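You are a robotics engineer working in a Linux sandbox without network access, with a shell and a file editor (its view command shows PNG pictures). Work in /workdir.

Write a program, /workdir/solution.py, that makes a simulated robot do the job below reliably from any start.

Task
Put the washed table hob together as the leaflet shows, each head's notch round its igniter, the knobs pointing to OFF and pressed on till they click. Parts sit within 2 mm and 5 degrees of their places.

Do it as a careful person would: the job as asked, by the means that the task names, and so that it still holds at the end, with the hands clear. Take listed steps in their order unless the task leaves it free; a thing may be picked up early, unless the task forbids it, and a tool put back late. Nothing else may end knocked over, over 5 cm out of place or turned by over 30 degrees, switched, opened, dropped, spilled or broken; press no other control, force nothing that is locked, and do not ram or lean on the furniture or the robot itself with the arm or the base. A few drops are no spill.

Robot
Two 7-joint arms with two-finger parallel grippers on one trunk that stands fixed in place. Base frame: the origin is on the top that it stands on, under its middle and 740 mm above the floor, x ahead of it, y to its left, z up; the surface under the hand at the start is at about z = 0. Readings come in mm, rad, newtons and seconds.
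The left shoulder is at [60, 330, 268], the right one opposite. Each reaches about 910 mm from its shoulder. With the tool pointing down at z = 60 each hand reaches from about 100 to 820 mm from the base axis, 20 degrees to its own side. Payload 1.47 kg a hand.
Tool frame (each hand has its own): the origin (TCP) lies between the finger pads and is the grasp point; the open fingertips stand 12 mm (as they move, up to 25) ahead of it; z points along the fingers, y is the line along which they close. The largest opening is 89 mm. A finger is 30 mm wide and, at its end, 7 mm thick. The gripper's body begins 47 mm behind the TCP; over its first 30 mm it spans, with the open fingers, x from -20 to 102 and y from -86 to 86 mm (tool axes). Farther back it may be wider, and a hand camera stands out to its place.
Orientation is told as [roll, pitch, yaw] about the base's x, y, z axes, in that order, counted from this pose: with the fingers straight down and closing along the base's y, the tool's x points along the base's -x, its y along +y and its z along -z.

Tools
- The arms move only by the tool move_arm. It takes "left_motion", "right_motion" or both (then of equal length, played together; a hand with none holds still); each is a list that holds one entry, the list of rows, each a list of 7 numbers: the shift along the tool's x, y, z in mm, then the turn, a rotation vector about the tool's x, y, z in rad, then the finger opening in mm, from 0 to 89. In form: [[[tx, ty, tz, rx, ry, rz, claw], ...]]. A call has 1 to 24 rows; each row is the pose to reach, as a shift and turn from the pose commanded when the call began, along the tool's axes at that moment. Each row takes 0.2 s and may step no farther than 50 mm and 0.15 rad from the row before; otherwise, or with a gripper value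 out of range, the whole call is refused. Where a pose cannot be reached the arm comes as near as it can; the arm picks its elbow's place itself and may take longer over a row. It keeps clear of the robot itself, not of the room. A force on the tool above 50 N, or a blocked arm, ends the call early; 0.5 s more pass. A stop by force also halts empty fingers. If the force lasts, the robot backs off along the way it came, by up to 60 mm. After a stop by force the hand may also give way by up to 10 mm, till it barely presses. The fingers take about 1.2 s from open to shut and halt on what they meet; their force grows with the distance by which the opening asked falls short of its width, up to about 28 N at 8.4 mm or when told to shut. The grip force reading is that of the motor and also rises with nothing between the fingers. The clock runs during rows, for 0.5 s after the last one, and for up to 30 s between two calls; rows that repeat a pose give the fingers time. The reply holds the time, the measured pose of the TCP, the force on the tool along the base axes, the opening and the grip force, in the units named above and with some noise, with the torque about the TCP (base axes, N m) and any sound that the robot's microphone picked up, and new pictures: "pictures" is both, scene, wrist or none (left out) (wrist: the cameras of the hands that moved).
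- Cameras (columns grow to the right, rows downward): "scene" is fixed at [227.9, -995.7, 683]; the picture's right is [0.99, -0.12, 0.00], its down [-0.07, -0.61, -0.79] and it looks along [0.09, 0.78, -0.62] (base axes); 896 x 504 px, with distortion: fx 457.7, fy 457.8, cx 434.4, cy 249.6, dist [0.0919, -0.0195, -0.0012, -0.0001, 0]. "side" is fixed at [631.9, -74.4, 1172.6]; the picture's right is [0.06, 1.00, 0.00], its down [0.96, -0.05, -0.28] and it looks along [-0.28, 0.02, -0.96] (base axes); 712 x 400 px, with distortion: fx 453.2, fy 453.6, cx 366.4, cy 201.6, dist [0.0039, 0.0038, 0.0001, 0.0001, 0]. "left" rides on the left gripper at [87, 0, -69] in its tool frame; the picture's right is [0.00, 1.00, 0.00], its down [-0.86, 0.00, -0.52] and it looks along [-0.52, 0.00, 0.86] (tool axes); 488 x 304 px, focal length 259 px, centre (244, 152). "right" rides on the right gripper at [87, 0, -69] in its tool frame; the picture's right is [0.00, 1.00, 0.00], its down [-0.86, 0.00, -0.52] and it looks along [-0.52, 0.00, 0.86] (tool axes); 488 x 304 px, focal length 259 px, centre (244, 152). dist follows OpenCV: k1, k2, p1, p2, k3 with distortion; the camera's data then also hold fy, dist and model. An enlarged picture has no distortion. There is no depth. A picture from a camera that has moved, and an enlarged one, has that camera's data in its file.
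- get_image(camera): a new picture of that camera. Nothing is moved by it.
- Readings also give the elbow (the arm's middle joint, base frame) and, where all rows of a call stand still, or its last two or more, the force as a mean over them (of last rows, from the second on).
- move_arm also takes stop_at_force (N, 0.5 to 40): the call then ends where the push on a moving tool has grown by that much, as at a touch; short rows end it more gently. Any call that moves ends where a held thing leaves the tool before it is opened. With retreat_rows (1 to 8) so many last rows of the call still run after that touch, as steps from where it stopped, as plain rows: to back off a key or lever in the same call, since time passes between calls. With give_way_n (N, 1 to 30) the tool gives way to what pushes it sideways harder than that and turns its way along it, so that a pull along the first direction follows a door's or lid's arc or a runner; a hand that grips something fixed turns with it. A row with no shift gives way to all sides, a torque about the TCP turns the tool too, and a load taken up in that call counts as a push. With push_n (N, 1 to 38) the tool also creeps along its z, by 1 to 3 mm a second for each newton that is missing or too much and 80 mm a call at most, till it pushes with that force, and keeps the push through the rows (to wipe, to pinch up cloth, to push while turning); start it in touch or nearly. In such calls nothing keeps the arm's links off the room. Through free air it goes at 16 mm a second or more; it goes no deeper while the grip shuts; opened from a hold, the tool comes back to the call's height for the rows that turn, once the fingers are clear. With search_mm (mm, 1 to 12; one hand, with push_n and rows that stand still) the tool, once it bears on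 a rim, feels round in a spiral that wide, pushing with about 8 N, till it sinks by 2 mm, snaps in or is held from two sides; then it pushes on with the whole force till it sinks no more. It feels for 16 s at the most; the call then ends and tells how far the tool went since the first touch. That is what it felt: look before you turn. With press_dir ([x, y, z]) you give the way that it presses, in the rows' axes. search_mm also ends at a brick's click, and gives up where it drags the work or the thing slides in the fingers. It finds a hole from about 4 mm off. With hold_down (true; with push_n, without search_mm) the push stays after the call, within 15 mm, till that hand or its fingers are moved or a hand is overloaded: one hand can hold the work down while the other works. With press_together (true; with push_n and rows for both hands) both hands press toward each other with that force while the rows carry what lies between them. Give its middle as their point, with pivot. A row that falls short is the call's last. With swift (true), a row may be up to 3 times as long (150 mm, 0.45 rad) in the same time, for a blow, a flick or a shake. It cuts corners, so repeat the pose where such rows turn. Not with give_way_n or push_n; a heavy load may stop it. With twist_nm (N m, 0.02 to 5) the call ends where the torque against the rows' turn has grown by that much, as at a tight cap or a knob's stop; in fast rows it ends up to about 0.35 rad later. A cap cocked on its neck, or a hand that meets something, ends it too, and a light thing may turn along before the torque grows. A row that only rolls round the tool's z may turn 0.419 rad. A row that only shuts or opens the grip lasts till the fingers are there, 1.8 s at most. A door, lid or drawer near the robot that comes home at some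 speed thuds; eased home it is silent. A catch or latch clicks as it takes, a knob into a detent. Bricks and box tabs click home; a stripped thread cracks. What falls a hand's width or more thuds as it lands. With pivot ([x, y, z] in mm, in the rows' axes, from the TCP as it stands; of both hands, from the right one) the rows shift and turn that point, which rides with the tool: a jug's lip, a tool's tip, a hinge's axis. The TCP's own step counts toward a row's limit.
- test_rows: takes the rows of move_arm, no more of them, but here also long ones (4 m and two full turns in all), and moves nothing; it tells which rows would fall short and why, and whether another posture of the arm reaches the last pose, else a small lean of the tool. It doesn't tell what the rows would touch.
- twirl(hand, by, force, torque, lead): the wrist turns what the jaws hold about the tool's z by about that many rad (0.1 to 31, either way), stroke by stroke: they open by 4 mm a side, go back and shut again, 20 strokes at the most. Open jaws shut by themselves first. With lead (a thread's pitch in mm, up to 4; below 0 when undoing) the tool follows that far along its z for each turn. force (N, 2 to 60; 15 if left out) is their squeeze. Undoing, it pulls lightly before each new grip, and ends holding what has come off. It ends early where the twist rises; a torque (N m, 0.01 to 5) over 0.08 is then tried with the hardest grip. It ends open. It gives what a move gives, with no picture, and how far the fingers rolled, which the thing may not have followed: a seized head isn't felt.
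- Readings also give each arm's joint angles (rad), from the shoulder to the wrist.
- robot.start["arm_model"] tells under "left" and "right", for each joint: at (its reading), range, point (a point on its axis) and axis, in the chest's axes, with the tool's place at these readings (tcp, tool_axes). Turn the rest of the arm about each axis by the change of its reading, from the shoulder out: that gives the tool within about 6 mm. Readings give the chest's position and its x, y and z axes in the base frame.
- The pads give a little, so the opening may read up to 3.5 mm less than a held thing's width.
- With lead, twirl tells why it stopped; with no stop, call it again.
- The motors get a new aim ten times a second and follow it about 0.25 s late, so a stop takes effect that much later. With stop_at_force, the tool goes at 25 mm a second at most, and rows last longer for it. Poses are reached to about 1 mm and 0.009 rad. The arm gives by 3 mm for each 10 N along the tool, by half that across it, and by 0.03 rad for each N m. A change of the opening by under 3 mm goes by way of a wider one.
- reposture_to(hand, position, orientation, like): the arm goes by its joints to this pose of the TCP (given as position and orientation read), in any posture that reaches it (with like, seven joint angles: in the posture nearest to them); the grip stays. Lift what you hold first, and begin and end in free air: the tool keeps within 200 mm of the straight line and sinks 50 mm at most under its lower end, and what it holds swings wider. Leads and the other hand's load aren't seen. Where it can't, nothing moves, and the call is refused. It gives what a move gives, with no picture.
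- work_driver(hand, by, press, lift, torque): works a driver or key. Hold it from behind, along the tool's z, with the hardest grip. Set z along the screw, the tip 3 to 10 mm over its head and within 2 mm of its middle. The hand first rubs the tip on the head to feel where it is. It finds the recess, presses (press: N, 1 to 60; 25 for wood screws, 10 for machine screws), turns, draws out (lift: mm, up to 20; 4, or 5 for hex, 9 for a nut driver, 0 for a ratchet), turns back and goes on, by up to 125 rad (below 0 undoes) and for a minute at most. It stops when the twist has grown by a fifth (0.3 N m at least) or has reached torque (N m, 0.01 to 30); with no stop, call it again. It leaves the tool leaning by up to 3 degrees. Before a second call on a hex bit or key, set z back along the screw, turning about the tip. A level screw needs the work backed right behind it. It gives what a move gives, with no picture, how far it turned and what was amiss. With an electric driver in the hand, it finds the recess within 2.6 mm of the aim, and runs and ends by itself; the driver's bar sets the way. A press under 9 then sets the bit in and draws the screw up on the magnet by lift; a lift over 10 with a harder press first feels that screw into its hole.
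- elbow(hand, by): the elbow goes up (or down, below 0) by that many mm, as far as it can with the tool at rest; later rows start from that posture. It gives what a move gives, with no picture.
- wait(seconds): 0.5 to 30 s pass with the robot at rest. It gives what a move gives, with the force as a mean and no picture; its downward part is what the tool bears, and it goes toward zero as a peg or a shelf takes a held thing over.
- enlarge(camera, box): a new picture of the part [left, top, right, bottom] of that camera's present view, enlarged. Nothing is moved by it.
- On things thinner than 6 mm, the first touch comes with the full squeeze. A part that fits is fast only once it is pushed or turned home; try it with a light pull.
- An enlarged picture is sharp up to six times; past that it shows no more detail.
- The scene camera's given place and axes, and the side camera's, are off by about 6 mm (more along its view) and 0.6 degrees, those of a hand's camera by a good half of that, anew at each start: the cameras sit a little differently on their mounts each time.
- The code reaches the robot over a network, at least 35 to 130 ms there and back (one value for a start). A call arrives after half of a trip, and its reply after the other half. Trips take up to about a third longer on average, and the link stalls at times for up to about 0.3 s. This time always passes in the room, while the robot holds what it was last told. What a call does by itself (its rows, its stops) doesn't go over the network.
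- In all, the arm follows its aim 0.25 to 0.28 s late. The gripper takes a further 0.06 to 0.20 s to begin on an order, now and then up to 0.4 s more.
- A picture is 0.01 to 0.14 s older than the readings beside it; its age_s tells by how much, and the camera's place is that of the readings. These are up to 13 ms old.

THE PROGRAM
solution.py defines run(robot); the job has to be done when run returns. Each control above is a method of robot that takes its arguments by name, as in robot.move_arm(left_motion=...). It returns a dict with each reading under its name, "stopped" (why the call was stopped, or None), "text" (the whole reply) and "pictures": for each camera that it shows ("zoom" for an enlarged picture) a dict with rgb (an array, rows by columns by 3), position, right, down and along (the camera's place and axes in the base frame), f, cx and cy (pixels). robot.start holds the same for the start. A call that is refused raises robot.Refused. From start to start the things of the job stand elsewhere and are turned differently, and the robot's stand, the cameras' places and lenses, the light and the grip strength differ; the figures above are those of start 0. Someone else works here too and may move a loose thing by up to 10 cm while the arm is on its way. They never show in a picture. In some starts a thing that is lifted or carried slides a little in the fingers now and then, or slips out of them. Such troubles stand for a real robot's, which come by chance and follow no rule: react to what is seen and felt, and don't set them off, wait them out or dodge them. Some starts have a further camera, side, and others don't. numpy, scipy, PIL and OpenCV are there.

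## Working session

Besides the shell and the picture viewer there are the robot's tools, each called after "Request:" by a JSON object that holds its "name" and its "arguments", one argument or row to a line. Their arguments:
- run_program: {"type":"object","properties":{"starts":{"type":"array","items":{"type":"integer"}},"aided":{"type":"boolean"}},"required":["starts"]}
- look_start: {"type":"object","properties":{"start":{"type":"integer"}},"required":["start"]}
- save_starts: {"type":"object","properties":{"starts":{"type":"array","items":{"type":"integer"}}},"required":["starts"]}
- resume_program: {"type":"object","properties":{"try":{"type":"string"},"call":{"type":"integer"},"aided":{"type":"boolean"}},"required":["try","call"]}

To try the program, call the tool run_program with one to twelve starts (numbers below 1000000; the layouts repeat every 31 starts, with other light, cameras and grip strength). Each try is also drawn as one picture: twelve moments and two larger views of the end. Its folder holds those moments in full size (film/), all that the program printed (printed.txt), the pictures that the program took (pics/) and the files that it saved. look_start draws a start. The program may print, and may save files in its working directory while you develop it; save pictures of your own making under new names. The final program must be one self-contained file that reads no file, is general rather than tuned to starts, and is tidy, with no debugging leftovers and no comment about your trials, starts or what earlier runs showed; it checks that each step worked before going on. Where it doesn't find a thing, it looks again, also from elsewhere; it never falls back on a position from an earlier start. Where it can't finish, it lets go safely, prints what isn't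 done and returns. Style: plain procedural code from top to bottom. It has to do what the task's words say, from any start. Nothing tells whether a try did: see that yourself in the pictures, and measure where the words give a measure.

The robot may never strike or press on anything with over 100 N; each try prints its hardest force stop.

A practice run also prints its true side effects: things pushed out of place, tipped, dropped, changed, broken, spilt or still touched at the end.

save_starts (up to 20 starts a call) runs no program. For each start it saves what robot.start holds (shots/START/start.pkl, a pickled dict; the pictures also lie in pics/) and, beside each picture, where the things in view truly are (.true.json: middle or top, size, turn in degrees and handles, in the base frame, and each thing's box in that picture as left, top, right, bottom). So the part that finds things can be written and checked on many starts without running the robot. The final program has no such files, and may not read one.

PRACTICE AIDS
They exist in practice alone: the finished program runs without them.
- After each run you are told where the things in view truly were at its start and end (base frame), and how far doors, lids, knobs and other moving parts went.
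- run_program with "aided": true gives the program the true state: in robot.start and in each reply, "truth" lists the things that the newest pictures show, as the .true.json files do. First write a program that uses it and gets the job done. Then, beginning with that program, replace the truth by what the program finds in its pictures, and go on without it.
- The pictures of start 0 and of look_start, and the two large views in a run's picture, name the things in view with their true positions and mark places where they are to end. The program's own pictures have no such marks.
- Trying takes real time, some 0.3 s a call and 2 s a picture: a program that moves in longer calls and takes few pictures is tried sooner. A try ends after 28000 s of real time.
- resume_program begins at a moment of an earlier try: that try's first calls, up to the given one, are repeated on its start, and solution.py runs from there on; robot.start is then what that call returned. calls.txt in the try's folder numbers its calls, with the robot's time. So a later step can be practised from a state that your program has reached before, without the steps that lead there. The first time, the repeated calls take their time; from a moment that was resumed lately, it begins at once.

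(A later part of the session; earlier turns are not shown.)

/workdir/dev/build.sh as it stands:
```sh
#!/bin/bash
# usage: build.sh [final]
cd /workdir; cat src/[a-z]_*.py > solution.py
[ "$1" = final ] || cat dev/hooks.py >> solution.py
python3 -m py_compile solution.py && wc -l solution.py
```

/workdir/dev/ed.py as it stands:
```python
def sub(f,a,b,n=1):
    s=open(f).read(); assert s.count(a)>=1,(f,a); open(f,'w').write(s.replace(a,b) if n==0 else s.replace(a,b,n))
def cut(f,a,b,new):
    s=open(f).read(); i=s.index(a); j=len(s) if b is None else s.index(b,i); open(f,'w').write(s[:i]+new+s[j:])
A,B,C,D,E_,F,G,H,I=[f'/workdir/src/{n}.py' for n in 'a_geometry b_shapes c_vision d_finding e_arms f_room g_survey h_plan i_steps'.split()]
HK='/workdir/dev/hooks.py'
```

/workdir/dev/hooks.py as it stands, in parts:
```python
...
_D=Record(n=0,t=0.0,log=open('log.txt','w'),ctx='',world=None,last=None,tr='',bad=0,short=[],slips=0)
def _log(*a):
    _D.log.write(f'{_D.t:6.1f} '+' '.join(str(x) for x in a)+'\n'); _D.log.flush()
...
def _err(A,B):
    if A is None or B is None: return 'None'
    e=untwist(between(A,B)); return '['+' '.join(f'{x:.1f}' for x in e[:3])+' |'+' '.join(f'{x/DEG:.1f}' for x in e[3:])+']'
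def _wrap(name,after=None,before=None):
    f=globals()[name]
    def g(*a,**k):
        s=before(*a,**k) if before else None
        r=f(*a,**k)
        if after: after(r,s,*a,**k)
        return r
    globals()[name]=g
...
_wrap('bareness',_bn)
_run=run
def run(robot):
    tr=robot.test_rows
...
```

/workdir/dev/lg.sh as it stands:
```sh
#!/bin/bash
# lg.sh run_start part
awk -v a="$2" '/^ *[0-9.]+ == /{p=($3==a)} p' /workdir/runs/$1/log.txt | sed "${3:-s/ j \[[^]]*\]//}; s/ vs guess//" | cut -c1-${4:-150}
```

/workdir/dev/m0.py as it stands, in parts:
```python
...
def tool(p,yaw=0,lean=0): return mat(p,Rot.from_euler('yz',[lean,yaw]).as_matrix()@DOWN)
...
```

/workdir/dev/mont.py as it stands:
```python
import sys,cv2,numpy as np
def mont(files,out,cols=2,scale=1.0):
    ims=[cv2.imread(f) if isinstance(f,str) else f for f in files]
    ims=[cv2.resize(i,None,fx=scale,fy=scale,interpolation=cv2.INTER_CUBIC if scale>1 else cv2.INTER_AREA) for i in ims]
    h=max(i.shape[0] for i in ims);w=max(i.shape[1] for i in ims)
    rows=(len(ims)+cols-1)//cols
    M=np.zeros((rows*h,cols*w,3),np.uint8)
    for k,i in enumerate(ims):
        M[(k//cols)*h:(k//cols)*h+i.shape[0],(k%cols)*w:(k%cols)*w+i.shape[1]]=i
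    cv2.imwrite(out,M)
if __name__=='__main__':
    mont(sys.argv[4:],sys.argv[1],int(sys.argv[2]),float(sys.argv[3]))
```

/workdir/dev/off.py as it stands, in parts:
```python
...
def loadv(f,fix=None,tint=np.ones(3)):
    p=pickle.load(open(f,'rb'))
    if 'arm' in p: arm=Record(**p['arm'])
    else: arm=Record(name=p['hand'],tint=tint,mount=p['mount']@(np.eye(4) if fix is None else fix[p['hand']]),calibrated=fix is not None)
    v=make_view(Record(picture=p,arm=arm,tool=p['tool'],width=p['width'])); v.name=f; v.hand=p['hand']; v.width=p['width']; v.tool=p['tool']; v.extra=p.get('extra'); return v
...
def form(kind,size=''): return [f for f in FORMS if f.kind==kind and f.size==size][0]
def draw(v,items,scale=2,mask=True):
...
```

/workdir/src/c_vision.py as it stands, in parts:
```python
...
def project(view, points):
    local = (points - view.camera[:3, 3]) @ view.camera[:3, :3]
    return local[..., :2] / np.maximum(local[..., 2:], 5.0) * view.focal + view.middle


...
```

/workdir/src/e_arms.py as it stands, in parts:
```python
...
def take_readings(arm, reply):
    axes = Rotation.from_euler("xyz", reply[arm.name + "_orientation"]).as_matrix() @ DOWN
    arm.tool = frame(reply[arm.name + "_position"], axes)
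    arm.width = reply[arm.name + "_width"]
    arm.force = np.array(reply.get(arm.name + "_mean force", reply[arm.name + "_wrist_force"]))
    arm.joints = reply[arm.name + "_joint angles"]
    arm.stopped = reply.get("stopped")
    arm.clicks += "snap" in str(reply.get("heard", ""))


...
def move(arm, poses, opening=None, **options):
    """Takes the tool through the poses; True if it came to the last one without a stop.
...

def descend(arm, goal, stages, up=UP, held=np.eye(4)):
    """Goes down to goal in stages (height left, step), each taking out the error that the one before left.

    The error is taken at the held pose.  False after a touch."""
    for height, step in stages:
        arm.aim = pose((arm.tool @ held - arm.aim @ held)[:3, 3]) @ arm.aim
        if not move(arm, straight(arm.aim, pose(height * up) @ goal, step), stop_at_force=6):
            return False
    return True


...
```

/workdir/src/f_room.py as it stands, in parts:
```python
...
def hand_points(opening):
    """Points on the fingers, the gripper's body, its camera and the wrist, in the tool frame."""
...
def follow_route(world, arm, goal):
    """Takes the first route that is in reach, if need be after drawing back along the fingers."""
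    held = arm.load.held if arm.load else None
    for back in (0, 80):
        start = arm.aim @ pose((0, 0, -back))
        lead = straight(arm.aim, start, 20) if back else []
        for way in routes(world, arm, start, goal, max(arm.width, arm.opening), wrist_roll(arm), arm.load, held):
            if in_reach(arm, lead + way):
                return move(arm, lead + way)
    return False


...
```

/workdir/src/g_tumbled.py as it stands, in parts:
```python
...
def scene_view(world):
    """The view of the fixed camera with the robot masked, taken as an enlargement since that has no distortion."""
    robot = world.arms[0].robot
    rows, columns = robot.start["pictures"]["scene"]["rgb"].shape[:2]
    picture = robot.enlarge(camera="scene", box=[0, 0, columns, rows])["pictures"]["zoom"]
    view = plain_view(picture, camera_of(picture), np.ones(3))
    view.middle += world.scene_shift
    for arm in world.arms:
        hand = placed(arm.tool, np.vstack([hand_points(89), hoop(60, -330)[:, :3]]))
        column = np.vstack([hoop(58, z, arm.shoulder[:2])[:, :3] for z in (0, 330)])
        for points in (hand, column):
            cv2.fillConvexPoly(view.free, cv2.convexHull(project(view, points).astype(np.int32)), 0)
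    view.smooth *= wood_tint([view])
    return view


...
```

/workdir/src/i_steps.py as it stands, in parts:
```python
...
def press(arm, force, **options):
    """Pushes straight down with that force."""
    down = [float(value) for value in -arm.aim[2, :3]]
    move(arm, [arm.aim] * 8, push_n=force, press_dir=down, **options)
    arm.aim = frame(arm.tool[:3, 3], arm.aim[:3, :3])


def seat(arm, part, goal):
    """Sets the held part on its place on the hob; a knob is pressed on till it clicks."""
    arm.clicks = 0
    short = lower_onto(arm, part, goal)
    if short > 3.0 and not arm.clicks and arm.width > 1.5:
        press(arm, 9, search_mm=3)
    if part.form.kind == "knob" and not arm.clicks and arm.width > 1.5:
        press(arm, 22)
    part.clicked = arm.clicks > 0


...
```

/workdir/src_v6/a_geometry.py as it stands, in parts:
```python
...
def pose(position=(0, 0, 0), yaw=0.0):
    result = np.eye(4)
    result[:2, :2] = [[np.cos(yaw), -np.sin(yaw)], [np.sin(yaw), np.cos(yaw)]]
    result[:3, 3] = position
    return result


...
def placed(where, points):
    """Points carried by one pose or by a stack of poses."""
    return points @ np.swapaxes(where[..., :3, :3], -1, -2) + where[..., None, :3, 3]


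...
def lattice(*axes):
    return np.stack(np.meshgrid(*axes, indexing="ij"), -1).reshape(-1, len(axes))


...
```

```bash
cd /workdir; python3 - <<'E'
exec(open('/workdir/dev/ed.py').read())
T='/workdir/src/g_tumbled.py'
cut(T,'    for arm in world.arms:\n        hand = placed','    view.smooth *= wood_tint','''    cube = lattice(*[(-1, 1)] * 3)
    for arm in world.arms:
        joints = [arm.shoulder * (1, 1, 0), arm.shoulder, arm.elbow, arm.tool[:3, 3] - 250 * arm.tool[:3, 2]]
        links = [np.vstack([a + half * cube, b + half * cube]) for a, b, half in zip(joints, joints[1:], (55, 90, 90))]
        for points in (*links, placed(arm.tool, hand_points(89))):
            cv2.fillConvexPoly(view.free, cv2.convexHull(project(view, points).astype(np.int32)), 0)
''')
sub(E_,'''    arm.joints = reply[arm.name + "_joint angles"]
''','''    arm.joints = reply[arm.name + "_joint angles"]
    arm.elbow = np.array(reply[arm.name + "_elbow"])
''')
sub(E_,'def descend(arm','''def lift_elbow(arm):
    """Brings up an elbow that has rolled over to the side, where it hangs low."""
    if abs(np.sin(arm.joints[1]) * np.sin(arm.joints[2])) > 0.4:
        take_readings(arm, arm.robot.elbow(hand=arm.name, by=300))


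def descend(arm''')
sub(F,'''                return move(arm, lead + way)
''','''                arrived = move(arm, lead + way)
                if arrived and not arm.load:
                    lift_elbow(arm)
                return arrived
''')
sub(I,'''def seat(arm, part, goal):''','''def centre(arm, part, goal):
    """Slides the resting part by what the readings show it to be off its goal, as long as it moves freely."""
    for _ in range(3):
        miss = (goal - arm.tool @ part.held)[:3, 3] * (1, 1, 0)
        if not 0.25 < np.linalg.norm(miss) < 2.0 or not move(arm, [pose(miss) @ arm.aim], stop_at_force=2.5):
            break


def seat(arm, part, goal):''')
sub(I,'''        press(arm, 9, search_mm=3)
''','''        press(arm, 9, search_mm=3)
    elif part.form.kind != "knob":
        centre(arm, part, goal)
''')
sub(HK,"_run=run\n",'''def _le(r,s,arm):
    if s[0]!=_D.t: _log('   elbow',arm.name,f'{_D.t-s[0]:.1f}s',s[2],np.round(arm.joints,1).tolist(),'z',s[3],arm.elbow[2],'tool',_err(s[1],arm.tool))
_wrap('lift_elbow',_le,lambda arm:(_D.t,arm.tool,np.round(arm.joints,1).tolist(),arm.elbow[2]))
def _ce(r,s,arm,part,goal): _log(f'  lowered short 0.0','xy err',(arm.tool@part.held-goal)[:2,3].round(2),'F',arm.force,f'centred {_D.t-s:.1f}s',bool(arm.stopped))
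_wrap('centre',_ce,lambda *a:_D.t)
_run=run
''')
E
dev/build.sh
```

```text
2002 solution.py
```

Request:
{"name": "run_program", "arguments": {
  "starts": [98,153]
}}

```text
start 98: the program ran to its end; ended at 641 s after 474 calls; force stops 0; side effects: none; picture: runs/027_start98/film.png
truly, at the start (base frame, mm): table hob body middle [312.0, -35.0, 40.0], turned -172.0 degrees; large spill dish middle [251.0, 229.0, 8.0], turned -86.0 degrees; large burner head middle [233.0, -419.0, 12.0], turned 155.0 degrees; large flame ring middle [388.0, 474.0, 6.0], turned -108.0 degrees; large burner cap middle [624.0, -328.0, 8.0], turned 64.0 degrees; large pan support middle [383.0, -344.0, 28.0], turned -67.0 degrees; small spill dish middle [197.0, -296.0, 8.0], turned 88.0 degrees; small burner head middle [194.0, 340.0, 12.0], turned -32.0 degrees; small flame ring middle [409.0, -578.0, 6.0], turned -55.0 degrees; small burner cap middle [100.0, 181.0, 8.0], turned -105.0 degrees; small pan support middle [480.0, 283.0, 28.0], turned 73.0 degrees; hob knob middle [359.0, 324.0, 14.0], turned 45.0 degrees; hob knob middle [537.0, -379.0, 14.0], turned -149.0 degrees; table hob leaflet middle [627.0, -25.0, 133.0], turned -93.0 degrees
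truly, at the end (base frame, mm): table hob body middle [312.0, -35.0, 40.0], turned -172.0 degrees; large spill dish middle [398.0, -41.0, 70.0], turned -108.0 degrees; large burner head middle [399.0, -42.0, 75.0], turned -172.0 degrees; large flame ring middle [398.0, -42.0, 88.0], turned -175.0 degrees; large burner cap middle [397.0, -42.0, 96.0], turned 162.0 degrees; large pan support middle [399.0, -41.0, 90.0], turned 8.0 degrees; small spill dish middle [223.0, -67.0, 70.0], turned -173.0 degrees; small burner head middle [223.0, -67.0, 75.0], turned -172.0 degrees; small flame ring middle [224.0, -67.0, 88.0], turned 43.0 degrees; small burner cap middle [223.0, -66.0, 96.0], turned -127.0 degrees; small pan support middle [223.0, -66.0, 90.0], turned 8.0 degrees; hob knob middle [207.0, 49.0, 79.0], turned -172.0 degrees; hob knob middle [382.0, 74.0, 79.0], turned -172.0 degrees
The hob is put together.
relay:Shead Shead:2picks press:knob press:knob refusals 0

start 153: the program ran to its end; ended at 1025 s after 652 calls; force stops 0; side effects: none; picture: runs/027_start153/film.png
truly, at the start (base frame, mm): table hob body middle [344.0, -100.0, 40.0], turned -90.0 degrees; large spill dish middle [285.0, 172.0, 8.0], turned -64.0 degrees; large burner head middle [500.0, -381.0, 12.0], turned -12.0 degrees; large flame ring middle [304.0, 326.0, 6.0], turned 0.0 degrees; large burner cap middle [359.0, -489.0, 8.0], turned -64.0 degrees; large pan support middle [534.0, -559.0, 28.0], turned 23.0 degrees; small spill dish middle [187.0, -368.0, 8.0], turned -102.0 degrees; small burner head middle [605.0, 270.0, 12.0], turned -18.0 degrees; small flame ring middle [79.0, -457.0, 6.0], turned 68.0 degrees; small burner cap middle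 [197.0, 301.0, 8.0], turned -90.0 degrees; small pan support middle [443.0, 172.0, 28.0], turned -119.0 degrees; hob knob middle [582.0, 185.0, 14.0], turned -164.0 degrees; hob knob middle [169.0, -579.0, 14.0], turned 51.0 degrees; table hob leaflet middle [668.0, -79.0, 133.0], turned -92.0 degrees
truly, at the end (base frame, mm): table hob body middle [344.0, -100.0, 40.0], turned -90.0 degrees; large spill dish middle [363.0, -15.0, 70.0], turned -77.0 degrees; large burner head middle [364.0, -15.0, 75.0], turned -89.0 degrees; large flame ring middle [363.0, -15.0, 88.0], turned -43.0 degrees; large burner cap middle [363.0, -16.0, 96.0], turned 12.0 degrees; large pan support middle [363.0, -14.0, 90.0], turned 91.0 degrees; small spill dish middle [363.0, -192.0, 70.0], turned -71.0 degrees; small burner head middle [364.0, -192.0, 75.0], turned -88.0 degrees; small flame ring middle [363.0, -192.0, 88.0], turned 173.0 degrees; small burner cap middle [363.0, -192.0, 96.0], turned -105.0 degrees; small pan support middle [364.0, -191.0, 90.0], turned -180.0 degrees; hob knob middle [246.0, -15.0, 79.0], turned -90.0 degrees; hob knob middle [246.0, -192.0, 79.0], turned -90.0 degrees
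The hob is put together.
Sdish:2picks SLIP:Shead insp:None insp:None insp:None insp:None insp:None insp:None insp:t41 search:Shead repost noroute:Shead insp:t33 search:Shead relay:Shead repost Shead:4picks repost press:knob repost press:knob refusals 8
```

```bash
cd /workdir; grep -h elbow runs/027*/log.txt | cut -c1-170 | head -30; grep -h -B1 centred runs/027*/log.txt | sed 's/ j \[[^]]*\]//' | grep -v '^--' | cut -c1-110 | head -44; python3 dev/errs2.py 027
```

```text
  83.9    elbow left 2.0s [0.1, -1.3, -0.7, 2.1, -0.8, 2.1, 1.0] [-1.3, -0.6, -0.2, 2.2, -0.1, 1.5, 0.1] z 395.8 540.0 tool [0.2 0.6 0.8 |0.2 0.3 -0.4]
  93.6    elbow right 1.7s [-0.6, -0.8, 1.1, 2.3, 0.7, 1.3, 1.2] [0.3, -0.3, 0.4, 2.4, 0.1, 1.1, 1.7] z 488.4 560.7 tool [0.6 0.1 0.3 |-0.0 -0.0 -0.0]
 135.5    elbow left 1.2s [-0.3, -0.7, 0.7, 2.9, 0.6, 0.9, -0.3] [0.1, -0.6, 0.3, 2.9, 0.3, 0.8, -0.1] z 514.7 537.0 tool [0.6 -0.2 0.0 |-0.1 0.0 0.0]
 307.5    elbow left 1.9s [0.0, -1.2, -0.7, 2.1, -0.8, 2.0, 0.9] [-1.1, -0.6, -0.3, 2.2, -0.2, 1.6, 0.2] z 412.8 538.6 tool [0.2 0.7 0.2 |0.2 -0.1 -0.4]
 322.3    elbow right 1.2s [0.3, 0.7, 0.8, 1.2, -0.6, 1.2, 0.3] [0.5, 0.6, 0.4, 1.2, -0.3, 1.1, 0.2] z 456.7 473.1 tool [0.1 0.1 -0.2 |0.0 -0.0 -0.0]
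 395.9    elbow left 1.5s [-0.6, -0.8, -0.6, 2.2, -0.4, 1.7, 0.5] [-1.3, -0.6, -0.2, 2.2, -0.1, 1.5, 0.1] z 508.0 543.3 tool [0.3 0.7 -0.1 |0.0 -0.0 0.1]
 542.8    elbow left 1.8s [1.8, -0.7, -1.9, 2.4, 0.6, 0.3, -2.4] [2.7, -0.3, -2.9, 2.3, 1.3, 0.8, -2.8] z 480.8 538.6 tool [0.5 0.1 -0.2 |0.2 -0.0 -0.1]
 565.1    elbow left 1.3s [2.2, 0.5, -2.0, 2.4, 0.8, 0.6, -0.5] [2.6, 0.3, -2.3, 2.4, 0.4, 0.4, -0.2] z 533.9 559.3 tool [0.2 -0.2 -0.7 |-0.1 -0.0 0.1]
 583.1    elbow left 1.6s [2.1, -1.0, -1.9, 1.9, -0.6, 1.0, -0.5] [2.6, -0.5, -2.6, 1.9, 0.2, 1.0, -1.0] z 418.7 502.8 tool [0.0 -0.6 -0.9 |-0.1 -0.1 -0.0]
 670.7    elbow left 1.1s [-2.8, 1.4, 2.5, 2.0, -0.9, 2.2, 1.1] [-3.0, 1.2, 2.4, 2.1, -0.8, 2.0, 1.0] z 361.0 402.3 tool [-0.2 0.8 0.0 |0.1 -0.0 0.1]
 702.5    elbow left 1.4s [-0.6, -0.8, 0.8, 2.9, 0.6, 0.9, -0.2] [-0.1, -0.6, 0.1, 3.0, 0.1, 0.8, 0.2] z 504.2 537.5 tool [-0.0 -0.3 0.2 |0.1 -0.3 0.0]
 857.5    elbow left 1.5s [-0.5, -0.8, -0.7, 2.1, -0.5, 1.7, 0.5] [-1.3, -0.6, -0.2, 2.2, -0.1, 1.5, 0.1] z 496.0 543.4 tool [-0.2 0.8 0.5 |0.1 -0.0 0.1]
 895.6    elbow right 1.3s [0.4, 0.7, 0.7, 1.4, -0.5, 1.2, 0.1] [0.7, 0.6, 0.3, 1.4, -0.2, 1.1, -0.0] z 458.6 473.4 tool [-0.1 0.3 -0.0 |0.1 -0.0 0.0]
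 929.0    elbow right 1.3s [-0.5, -0.8, -0.7, 2.2, -0.5, 1.7, 0.5] [-1.0, -0.6, -0.4, 2.2, -0.2, 1.5, 0.2] z 503.2 539.6 tool [-0.1 -0.4 0.0 |-0.1 -0.0 -0.1]
 939.9    elbow left 1.6s [-2.0, -0.7, 2.1, 1.8, 0.6, 1.1, 1.8] [-2.7, -0.4, 3.0, 1.8, 0.1, 0.9, 2.1] z 482.2 518.0 tool [0.0 0.2 0.2 |-0.2 -0.0 0.1]
 983.5    elbow left 1.1s [-2.8, 1.4, 2.5, 2.0, -0.9, 2.2, 1.1] [-3.1, 1.2, 2.4, 2.1, -0.8, 2.0, 1.0] z 353.1 401.0 tool [0.1 0.1 -0.5 |0.1 -0.0 0.1]
  79.4    elbow left 2.2s [0.3, -1.4, -0.7, 2.0, -0.9, 2.2, 1.1] [-1.3, -0.6, -0.2, 2.2, -0.1, 1.5, 0.1] z 356.1 540.7 tool [0.0 0.4 -0.8 |-0.0 0.0 0.1]
  89.9    elbow right 1.4s [-1.0, -0.7, 1.4, 2.1, 0.7, 1.3, 1.4] [-0.7, -0.1, 1.4, 2.1, 0.1, 1.1, 1.9] z 496.8 559.3 tool [0.8 -0.5 0.2 |-0.0 0.0 0.1]
  94.0    elbow right 1.2s [0.2, -0.6, 0.9, 2.7, 0.6, 0.9, 0.8] [0.6, -0.5, 0.5, 2.8, 0.3, 0.8, 1.0] z 527.0 551.5 tool [0.2 -0.0 0.1 |-0.0 -0.0 0.1]
 136.0    elbow left 1.4s [-0.2, -1.1, 1.0, 2.9, 0.9, 1.2, -0.2] [0.4, -0.7, 0.3, 3.0, 0.3, 0.9, 0.2] z 427.8 521.8 tool [0.0 0.1 0.1 |-0.1 0.0 -0.0]
 180.9    elbow right 1.2s [-0.1, -1.1, 0.6, 3.1, 0.6, 1.1, 0.9] [0.2, -1.0, 0.2, 3.1, 0.2, 1.0, 1.2] z 435.9 467.3 tool [0.1 -0.2 0.0 |0.0 -0.1 0.0]
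 212.9    elbow right 2.3s [0.6, -1.7, -1.1, 3.0, -1.1, 1.8, -0.7] [0.6, -1.7, -1.1, 3.0, -1.1, 1.8, -0.7] z 252.6 260.2 tool [0.0 -0.1 0.0 |0.0 -0.0 -0.0]
 252.5    elbow right 2.2s [0.4, -1.5, -0.6, 2.0, -0.9, 2.3, 1.2] [-1.1, -0.6, -0.3, 2.2, -0.2, 1.5, 0.2] z 330.4 542.2 tool [-0.2 -0.7 0.9 |-0.2 -0.1 0.3]
 355.6    elbow left 1.4s [-0.6, -0.8, -0.6, 2.1, -0.4, 1.7, 0.5] [-1.3, -0.6, -0.2, 2.2, -0.1, 1.5, 0.1] z 507.5 539.0 tool [-0.3 0.3 0.1 |0.0 0.1 0.1]
 430.3    elbow right 1.8s [-0.1, -1.1, -0.7, 2.1, -0.7, 1.9, 0.8] [-1.1, -0.6, -0.3, 2.2, -0.2, 1.5, 0.2] z 430.7 538.2 tool [0.2 -0.7 0.6 |-0.1 -0.1 -0.1]
 439.6    elbow left 1.4s [-0.0, -1.1, 0.9, 2.9, 0.8, 1.6, -0.1] [0.6, -0.8, 0.3, 3.0, 0.4, 1.2, 0.4] z 419.3 514.5 tool [0.3 0.3 -0.1 |-0.1 -0.3 0.4]
 473.2    elbow left 1.5s [-0.5, -0.8, -0.7, 2.1, -0.5, 1.7, 0.5] [-1.3, -0.6, -0.2, 2.2, -0.1, 1.5, 0.1] z 497.8 539.2 tool [-0.0 0.4 0.1 |0.1 0.1 0.1]
 600.6    elbow right 1.7s [-0.2, -1.0, -0.7, 2.1, -0.6, 1.8, 0.7] [-1.2, -0.6, -0.2, 2.2, -0.1, 1.5, 0.1] z 465.8 539.9 tool [-0.1 -0.1 0.3 |-0.0 -0.0 0.0]
 606.9    elbow left 1.2s [-0.9, -0.7, 1.0, 2.7, 0.7, 1.0, 1.9] [-0.5, -0.5, 0.5, 2.8, 0.3, 0.8, 2.2] z 512.1 549.8 tool [-0.0 0.1 -0.2 |-0.1 -0.0 0.0]
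 641.1    elbow left 1.4s [-0.5, -0.8, -0.6, 2.2, -0.5, 1.7, 0.5] [-1.1, -0.6, -0.3, 2.2, -0.2, 1.5, 0.2] z 496.3 535.8 tool [0.1 0.1 0.4 |0.1 -0.0 0.1]
 152.0   lowered short 2.0 xy err [ 1.2 -0.4] F [-1.5  0.3  0.7] w 4.5
 154.4   lowered short 0.0 xy err [-0.6   0.09] F [-0.3  0.3  0. ] centred 2.4s False
 208.1   lowered short 1.9 xy err [0.8 0.1] F [0.2 0.6 0. ] w 5.2
 209.2   lowered short 0.0 xy err [0.65 0.34] F [ 0.7 -0.5  0.2] centred 1.1s True
 243.2   lowered short 0.4 xy err [ 0.7 -0.1] F [-1.3  0.5 -0.5] w 56.0
 245.7   lowered short 0.0 xy err [0.58 0.08] F [ 0.3  0.8 -0.9] centred 2.5s False
 649.1   lowered short 0.2 xy err [ 0.6 -0.3] F [-0.9 -0.2  0.4] w 44.9
 652.0   lowered short 0.0 xy err [ 0.82 -0.25] F [-0.5 -0.1  1.1] centred 2.9s True
 720.4   lowered short 0.1 xy err [ 0.5 -0.7] F [ 0.4 -0.2  0.3] w 53.3
 722.8   lowered short 0.0 xy err [-0.2   0.52] F [ 0.1  0.  -1.6] centred 2.4s False
 762.1   lowered short 0.1 xy err [-0.4  0.1] F [-0.4 -0.5 -0.5] w 42.6
 764.6   lowered short 0.0 xy err [ 0.79 -0.49] F [0.2 0.8 0. ] centred 2.5s False
 793.4   lowered short 0.0 xy err [1.4 1.1] F [0.7 0.3 0.4] w 55.7
 795.2   lowered short 0.0 xy err [ 0.03 -0.23] F [-0.1  0.5 -1.5] centred 1.8s False
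 836.0   lowered short 0.3 xy err [0.5 0.5] F [-0.9  0.1  0.1] w 44.7
 838.4   lowered short 0.0 xy err [-0.   -0.21] F [ 0.2  0.6 -0.3] centred 2.4s False
 885.5   lowered short 0.3 xy err [ 0.6 -1.1] F [ 0.2 -0.1 -2. ] w 38.2
 886.9   lowered short 0.0 xy err [0.13 0.65] F [ 0.  -0.4 -2.1] centred 1.4s True
 915.3   lowered short 0.1 xy err [0.1 0.2] F [ 0.   0.8 -2. ] w 38.2
 915.3   lowered short 0.0 xy err [0.13 0.21] F [ 0.   0.8 -2. ] centred 0.0s True
 153.3   lowered short 0.3 xy err [ 0.4 -1.2] F [0.8 0.3 0.5] w 4.4
 155.7   lowered short 0.0 xy err [0.7  1.02] F [ 0.6  0.9 -1.3] centred 2.4s False
 198.8   lowered short 0.1 xy err [0.6 0.3] F [-0.2 -0.5 -0.3] w 4.7
 201.2   lowered short 0.0 xy err [-0.85  0.2 ] F [ 0.2 -0.3 -0.5] centred 2.4s False
 233.2   lowered short 0.2 xy err [-0.6  0.4] F [ 0.5 -1.   1. ] w 56.0
 235.6   lowered short 0.0 xy err [0.61 0.22] F [-0.1  0.1  0.1] centred 2.4s False
 303.4   lowered short -0.2 xy err [ 0.1 -0.1] F [-0.7 -0.3  1. ] w 44.4
 303.4   lowered short 0.0 xy err [ 0.14 -0.11] F [-0.7 -0.3  1. ] centred 0.0s True
 336.6   lowered short 0.1 xy err [ 1.  -0.3] F [-1.2  0.1  0.9] w 53.9
 338.2   lowered short 0.0 xy err [ 0.16 -0.09] F [1.1 0.1 0.2] centred 1.6s False
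 381.1   lowered short 0.0 xy err [-0.1 -0.4] F [-0.8 -0.1  1. ] w 42.4
 383.5   lowered short 0.0 xy err [0.09 0.79] F [0.9 0.  0.1] centred 2.4s False
 413.2   lowered short 0.2 xy err [1.3 0.8] F [-0.7 -0.9 -0.6] w 55.3
 414.5   lowered short 0.0 xy err [-0.74  0.14] F [ 1.2  0.  -0.7] centred 1.3s True
 456.9   lowered short 0.3 xy err [0.7 0.2] F [-0.4  0.2  0.8] w 44.9
 457.6   lowered short 0.0 xy err [-0.2  0.1] F [ 0.5 -1.2  0.7] centred 0.7s False
 495.8   lowered short 1.0 xy err [-0.7  0.2] F [ 0.1  1.  -2.2] w 37.9
 498.2   lowered short 0.0 xy err [ 0.67 -0.03] F [-0.5  0.4 -2.6] centred 2.4s True
 536.4   lowered short 0.4 xy err [ 1.  -0.1] F [ 0.3 -0.1 -2. ] w 38.0
 538.8   lowered short 0.0 xy err [-0.11  0.26] F [ 1.1 -0.5 -0.3] centred 2.4s False
dish 4 | arm mean(0.12,-0.37) sd(0.51,0.62) | seated mean(0.45,-0.67) sd(0.37,0.47) | diff mean(0.34,-0.30) sd(0.80,0.24) corr 0.49
head 4 | arm mean(0.33,0.16) sd(0.39,0.32) | seated mean(-0.05,0.16) sd(0.51,0.26) | diff mean(-0.38,0.01) sd(0.23,0.10) corr 0.79
ring 4 | arm mean(-0.27,-0.02) sd(0.45,0.43) | seated mean(-0.07,-0.02) sd(0.22,0.33) | diff mean(0.20,0.00) sd(0.32,0.11) corr 0.86
cap 4 | arm mean(0.26,-0.01) sd(0.23,0.25) | seated mean(0.22,0.05) sd(0.36,0.27) | diff mean(-0.03,0.06) sd(0.18,0.20) corr 0.81
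support 4 | arm mean(-0.16,-0.17) sd(0.33,0.31) | seated mean(-0.23,-0.65) sd(0.66,0.40) | diff mean(-0.06,-0.48) sd(0.43,0.16) corr 0.79
```

```bash
cd /workdir; dev/lg.sh 027_start153 Sdish 's/ j \[[^]]*\]//' 170 | grep -v elbow; dev/lg.sh 027_start153 Shead 's/ j \[[^]]*\]//' 190 | grep -v elbow
```

```text
 158.1 == Sdish (187.6,-368.3,-0.0 y-0.0 t0.0)
 168.5  plan right seat cost4.0 w4 (232.1,-345.0,30.6 y120.0 t10.0) roll135-> (365.2,-141.7,92.6 y-179.9 t10.0) roll152
 173.4   standing s039.pkl q0.90 (186.6,-367.6,0.0 y-1.7 t0.0) [-1.0 0.7 0.0 |-0.0 0.0 -1.7]
 178.4    ! right (232.2,-345.6,41.1 y120.1 t10.0) w 22.7 F [-0.8 -0.3  0.3] None {'right hand out of reach, approached as far as the arm can': "row 3 (row 3: the arm wou
 179.2    ! right (232.5,-345.8,41.3 y120.1 t10.0) w 22.7 F [ 0.1  0.3 -0.7] None {'right hand out of reach, approached as far as the arm can': "row 1 (row 1: the arm wou
 182.8   pick False w 22.9
 182.8  plan right seat cost3.8 w4 (201.7,-415.5,30.6 y-165.0 t10.0) roll217-> (400.2,-225.8,92.6 y-134.9 t10.0) roll205
 187.3   standing s041.pkl q0.89 (180.6,-372.2,-0.0 y-1.7 t0.0) [-6.0 -4.6 -0.0 |0.0 -0.0 -1.7]
 187.3  plan right seat cost3.8 w4 (195.6,-420.2,30.6 y-165.0 t10.0) roll219-> (400.2,-225.8,92.6 y-134.9 t10.0) roll205
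 190.6   standing s042.pkl q0.90 (180.7,-372.2,0.0 y-1.2 t0.0) [0.1 0.0 0.0 |-0.0 -0.0 -1.2]
 199.2   pick True w 5.2
 203.4   held s044.pkl q0.84 w 5.2 slide(tool) [0.8 2.2 -0.2 |-2.4 0.7 0.4]
 208.1   lowered short 1.9 xy err [0.8 0.1] F [0.2 0.6 0. ] w 5.2
 209.2   lowered short 0.0 xy err [0.65 0.34] F [ 0.7 -0.5  0.2] centred 1.1s True
 212.9   seated s045.pkl q0.83 (362.1,-192.2,62.0 y30.4 t0.0) [-1.1 0.2 -0.0 |-0.0 -0.0 0.3]
 249.3 == Shead (604.5,269.8,-0.0 y-108.7 t0.0)
 259.1  plan left seat cost2.1 w45 (604.5,269.8,32.9 y101.3 t0.0) roll108-> (363.1,-191.9,95.9 y30.1 t0.0) roll90
 267.8   standing s050.pkl q0.74 (604.6,269.7,0.0 y-108.1 t0.0) [0.1 0.2 0.0 |0.0 0.0 0.5]
 276.9   pick True w 44.9
 279.5    ! left (552.8,117.8,84.3 y79.5 t0.5) w 0.0 F [-1.2 -2.8 -1.8] stopped in row 10 (left hand): the held thing left the tool; the commanded pose is now the measured one {}
 307.5    ! left (59.2,638.5,360.4 y-89.6 t0.1) w 88.3 F [ 0.3 -0.2 -0.6] None {'left hand out of reach, approached as far as the arm can': 'row 1'}
 322.3    ! right (579.8,141.9,256.1 y-139.8 t15.3) w 88.8 F [-0.5  0.2 -0.4] None {'right hand out of reach, approached as far as the arm can': 'row 1'}
 322.3    fallen 0.80(459.3,-24.7,75.6 tilt56 az-180)
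 322.3    fallen 1.15(481.3,10.8,20.7 tilt83 az176) 0.94(446.6,-7.3,25.1 tilt100 az13) 0.91(695.5,184.5,25.4 tilt102 az-72)
 322.3    fallen 1.15(462.5,10.6,75.6 tilt56 az-180) 1.14(402.0,53.3,91.1 tilt130 az61) 1.12(436.2,12.9,91.0 tilt127 az9)
 322.3    fallen 1.17(450.9,23.3,71.3 tilt44 az-167) 1.13(465.0,-14.8,75.6 tilt56 az-180) 1.06(408.5,51.9,91.1 tilt130 az61)
 369.4    inspect s057.pkl (450.9,23.3,71.3 tilt44 az-167) -> None q0.49
 380.9    inspect s059.pkl (402.0,53.3,91.1 tilt130 az61) -> None q0.28
 395.9    ! left (59.5,639.3,359.3 y-89.8 t0.4) w 88.3 F [ 0.5  0.3 -0.2] None {'left hand out of reach, approached as far as the arm can': 'row 1'}
 408.9    inspect s061.pkl (465.0,-14.8,75.6 tilt56 az-180) -> None q0.45
 437.3    inspect s063.pkl (481.3,10.8,20.7 tilt83 az176) -> None q0.40
 448.9    inspect s065.pkl (432.7,1.7,90.5 tilt140 az-4) -> None q0.45
 460.8    inspect s067.pkl (421.8,74.3,72.4 tilt47 az-115) -> None q0.46
 479.5    fallen
 479.5    fallen 1.48(572.8,198.1,4.7 tilt32 az120) 1.09(582.3,222.1,12.1 tilt52 az-147) 0.98(555.9,218.5,6.3 tilt37 az-50)
 479.5    fallen 0.93(167.7,580.3,13.0 tilt55 az-95) 0.82(-1.9,578.1,18.1 tilt72 az-87)
 516.6    inspect s072.pkl (572.8,198.1,4.7 tilt32 az120) -> (574.3,196.4,8.5 tilt41 az120) q0.67
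 516.6   look_for True near [553. 118.  51.] (574.3,196.4,8.5 tilt41 az120)
 516.6    unreachable left (562.8,217.6,33.7 y99.7 t49.9) left hand would fall short: row 18, 19, 20, 21, 22 (row 18: joint 1 at its end (1 is at the shoulder); short by 23.0 mm and 0.035 ra
 533.0   reposture left True [1.0, 0.6, -2.8, 2.2, 0.2, 1.6, -0.3] [-1.5, -0.6, -0.0, 2.2, -0.0, 1.5, 0.0]
 533.0  plan left seat cost3.1 w45 (562.8,217.6,33.7 y99.7 t49.9) roll91-> (364.8,-190.9,97.8 y30.1 t10.0) roll86
 542.8    ! left (538.3,272.6,82.4 y99.7 t49.7) w 62.4 F [-0.7  0.3  0.6] None {'left hand out of reach, approached as far as the arm can': 'row 1'}
 542.8   lying check s073.pkl True
 548.9    touch at [-0.2 -0.7 -1.0 |-0.2 -0.3 -0.1] F [0.2 0.4 0.4]
 552.4   pick True w 44.6
 552.4    no route left (563.2,218.5,61.4 y99.7 t49.9) (364.8,-190.9,124.8 y30.1 t10.0) left hand would fall short: row 13, 14 (row 13: joint 1 at its end (1 is at the shoulder); short by 54
 565.1    ! left (542.8,198.5,250.9 y170.1 t30.7) w 88.3 F [ 1.1 -0.6  0. ] None {'left hand out of reach, approached as far as the arm can': 'row 1'}
 572.4    inspect s077.pkl (578.0,212.0,0.0 tilt0 az-126) -> (578.2,198.5,5.9 tilt33 az92) q0.73
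 572.4   look_for True near [575. 195.  10.] (578.2,198.5,5.9 tilt33 az92)
 572.4  plan left relay cost4.4 w45 (578.9,216.2,35.9 y127.7 t26.2) roll128-> (586.0,281.7,34.8 y-120.0 t10.0) roll241
 583.1    ! left (587.0,250.6,107.0 y127.8 t26.3) w 62.5 F [ 0.5  0.6 -0.2] None {'left hand out of reach, approached as far as the arm can': 'row 1'}
 583.1   lying check s078.pkl True
 591.7   pick True w 44.9
 596.1   held s080.pkl q0.87 w 44.9 slide(tool) [1.5 -0.7 -0.3 |0.7 0.8 0.2]
 601.5   lowered short 1.8 xy err [0.2 1.4] F [-0.1  1.2  0.8] w 44.9
 605.3   standing s081.pkl q0.76 (584.0,279.4,0.0 y-0.9 t0.0) [-1.0 -0.6 0.0 |0.0 -0.0 -0.9]
 605.3    unreachable left (582.0,279.4,34.8 y179.1 t10.0) left hand would fall short: row 19, 20, 21, 22, 23 (row 19: joint 1 at its end (1 is at the shoulder); short by 37.0 mm and 0.14 ra
 619.2   reposture left True [1.0, 0.6, -2.8, 2.2, 0.2, 1.6, -0.2] [-1.5, -0.6, -0.0, 2.2, -0.0, 1.5, 0.0]
 619.2  plan left seat cost4.5 w45 (582.0,279.4,34.8 y179.1 t10.0) roll185-> (365.1,-191.9,97.8 y0.1 t10.0) roll56
 627.5   standing s082.pkl q0.70 (584.0,279.2,-0.0 y-0.7 t0.0) [0.1 -0.2 -0.0 |0.0 -0.0 0.2]
 636.7   pick True w 44.9
 643.6   held s084.pkl q0.76 w 44.9 slide(tool) [-0.2 0.4 -0.0 |0.9 0.3 -3.8]
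 649.1   lowered short 0.2 xy err [ 0.6 -0.3] F [-0.9 -0.2  0.4] w 44.9
 652.0   lowered short 0.0 xy err [ 0.82 -0.25] F [-0.5 -0.1  1.1] centred 2.9s True
 655.8   seated s085.pkl q0.78 (363.5,-191.9,63.0 y-178.7 t0.0) [-0.3 0.1 -0.0 |0.0 -0.0 1.3]
 670.7    ! left (60.4,641.5,359.5 y-90.0 t0.2) w 62.7 F [ 1.1 -0.1 -0.3] None {'left hand out of reach, approached as far as the arm can': 'row 1'}
 674.6   reposture left True [-3.0, 1.2, 2.4, 2.1, -0.8, 2.0, 1.0] [-1.5, -0.6, -0.0, 2.2, -0.0, 1.5, 0.0]
 683.6   seated s086.pkl q0.84 (363.4,-14.6,63.0 y-179.5 t0.0) [0.1 -0.2 0.0 |0.0 -0.0 0.8]
 683.6   check_others []
```

```bash
cd /workdir; cp solution.py /tmp/sol_dev.py; cat > solution.py <<'E'
import numpy as np
def run(robot):
    def mv(rows,**k): return np.array(robot.move_arm(left_motion=[rows],**k)['left_position'])
    z=[0,0,0,0,0,0,60]
    p0=mv([[0,0,40*k,0,0,0,60] for k in range(1,5)])
    print('null',[(mv([z])-p0).round(1).tolist() for _ in range(6)])
    print('grip',[(mv([z[:6]+[w]])-p0).round(1).tolist() for w in (40,60,40,60)])
    print('step',[(mv([[0,0.3,0,0,0,0,60]])-p0-(0,0.3*k,0)).round(1).tolist() for k in range(1,9)])
    print('back',[(mv([[0,-0.3,0,0,0,0,60]],stop_at_force=3)-p0-(0,2.4-0.3*k,0)).round(1).tolist() for k in range(1,9)])
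    print('wait',[(np.array(robot.wait(seconds=0.5)['left_position'])-p0).round(1).tolist() for _ in range(5)])
    print('two',[(mv([[0,0.3*s,0,0,0,0,60]]*4)-p0-(0,0.3*(s>0),0)).round(1).tolist() for s in (1,-1)*4])
E
python3 - <<'E'
import sys; sys.path.insert(0,'/workdir/dev')
from off import *
ims=[]
for n in (52,53,54,55,68,69):
    v=loadv(f'/workdir/runs/027_start153/s{n:03d}.pkl'); im=draw(v,[],1); c=project(v,np.array([[574,196,18.]]))[0]; cv2.circle(im,tuple(int(x) for x in c),28,(0,255,0),1); ims.append(im)
cv2.imwrite('/workdir/dev/b.png',np.vstack([np.hstack(ims[:3]),np.hstack(ims[3:])]))
E
```

```text
(no output)
```

Request:
{"name": "run_program", "arguments": {
  "starts": [0]
}}

```text
start 0: the program ran to its end; ended at 40 s after 40 calls; force stops 0; side effects: none; picture: runs/028_start0/film.png
truly, at the start (base frame, mm): table hob body middle [277.0, -73.0, 40.0], turned -2.0 degrees; large spill dish middle [256.0, 232.0, 8.0], turned 64.0 degrees; large burner head middle [220.0, -599.0, 12.0], turned 9.0 degrees; large flame ring middle [327.0, 387.0, 6.0], turned 126.0 degrees; large burner cap middle [524.0, -576.0, 8.0], turned 88.0 degrees; large pan support middle [416.0, -390.0, 28.0], turned -54.0 degrees; small spill dish middle [210.0, -299.0, 8.0], turned 7.0 degrees; small burner head middle [428.0, 359.0, 12.0], turned -54.0 degrees; small flame ring middle [274.0, -444.0, 6.0], turned 66.0 degrees; small burner cap middle [214.0, 364.0, 8.0], turned 88.0 degrees; small pan support middle [442.0, 185.0, 28.0], turned -117.0 degrees; hob knob middle [675.0, 128.0, 14.0], turned -32.0 degrees; hob knob middle [614.0, -528.0, 14.0], turned 142.0 degrees; table hob leaflet middle [657.0, -225.0, 133.0],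 turned -82.0 degrees
truly, at the end (base frame, mm): table hob body middle [277.0, -73.0, 40.0], turned -2.0 degrees; large spill dish middle [256.0, 232.0, 8.0], turned 64.0 degrees; large burner head middle [220.0, -599.0, 12.0], turned 9.0 degrees; large flame ring middle [327.0, 387.0, 6.0], turned 126.0 degrees; large burner cap middle [524.0, -576.0, 8.0], turned 88.0 degrees; large pan support middle [416.0, -390.0, 28.0], turned -54.0 degrees; small spill dish middle [210.0, -299.0, 8.0], turned 7.0 degrees; small burner head middle [428.0, 359.0, 12.0], turned -54.0 degrees; small flame ring middle [274.0, -444.0, 6.0], turned 66.0 degrees; small burner cap middle [214.0, 364.0, 8.0], turned 88.0 degrees; small pan support middle [442.0, 185.0, 28.0], turned -117.0 degrees; hob knob middle [675.0, 128.0, 14.0], turned -32.0 degrees; hob knob middle [614.0, -528.0, 14.0], turned 142.0 degrees; table hob leaflet middle [657.0, -225.0, 133.0], turned -82.0 degrees
null [[-0.2, 0.0, 0.1], [-0.1, 0.0, 0.2], [-0.1, 0.0, 0.2], [-0.1, 0.0, 0.2], [-0.1, 0.0, 0.2], [-0.1, 0.0, 0.2]]
grip [[-0.1, 0.0, 0.2], [-0.1, 0.0, 0.2], [-0.1, 0.0, 0.1], [-0.1, -0.1, 0.1]]
step [[-0.1, -0.4, 0.1], [-0.1, -0.7, 0.1], [-0.6, -0.8, 0.5], [-1.4, 0.3, 0.1], [-1.4, 0.0, 0.1], [-1.4, -0.3, 0.1], [-1.4, -0.6, 0.1], [-1.1, 0.1, 0.1]]
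back [[-1.1, 0.3, 0.1], [-1.3, 0.3, 1.2], [-1.3, -0.4, 1.4], [-1.3, 0.0, 1.4], [-0.1, 0.2, 1.4], [-0.3, -0.5, 1.2], [-0.3, -0.1, 1.2], [-0.3, 0.2, 1.2]]
wait [[-0.3, 0.2, 1.2], [-0.3, 0.2, 1.2], [-0.3, 0.2, 1.2], [-0.3, 0.2, 1.2], [-0.3, 0.2, 1.2]]
two [[-0.3, -0.1, 1.2], [-0.3, 0.2, 1.2], [-0.3, -0.1, 1.2], [-0.3, 0.2, 1.2], [-0.3, -0.1, 1.2], [-0.3, 0.2, 1.2], [-0.3, -0.1, 1.2], [-1.2, -0.1, 0.6]]
```

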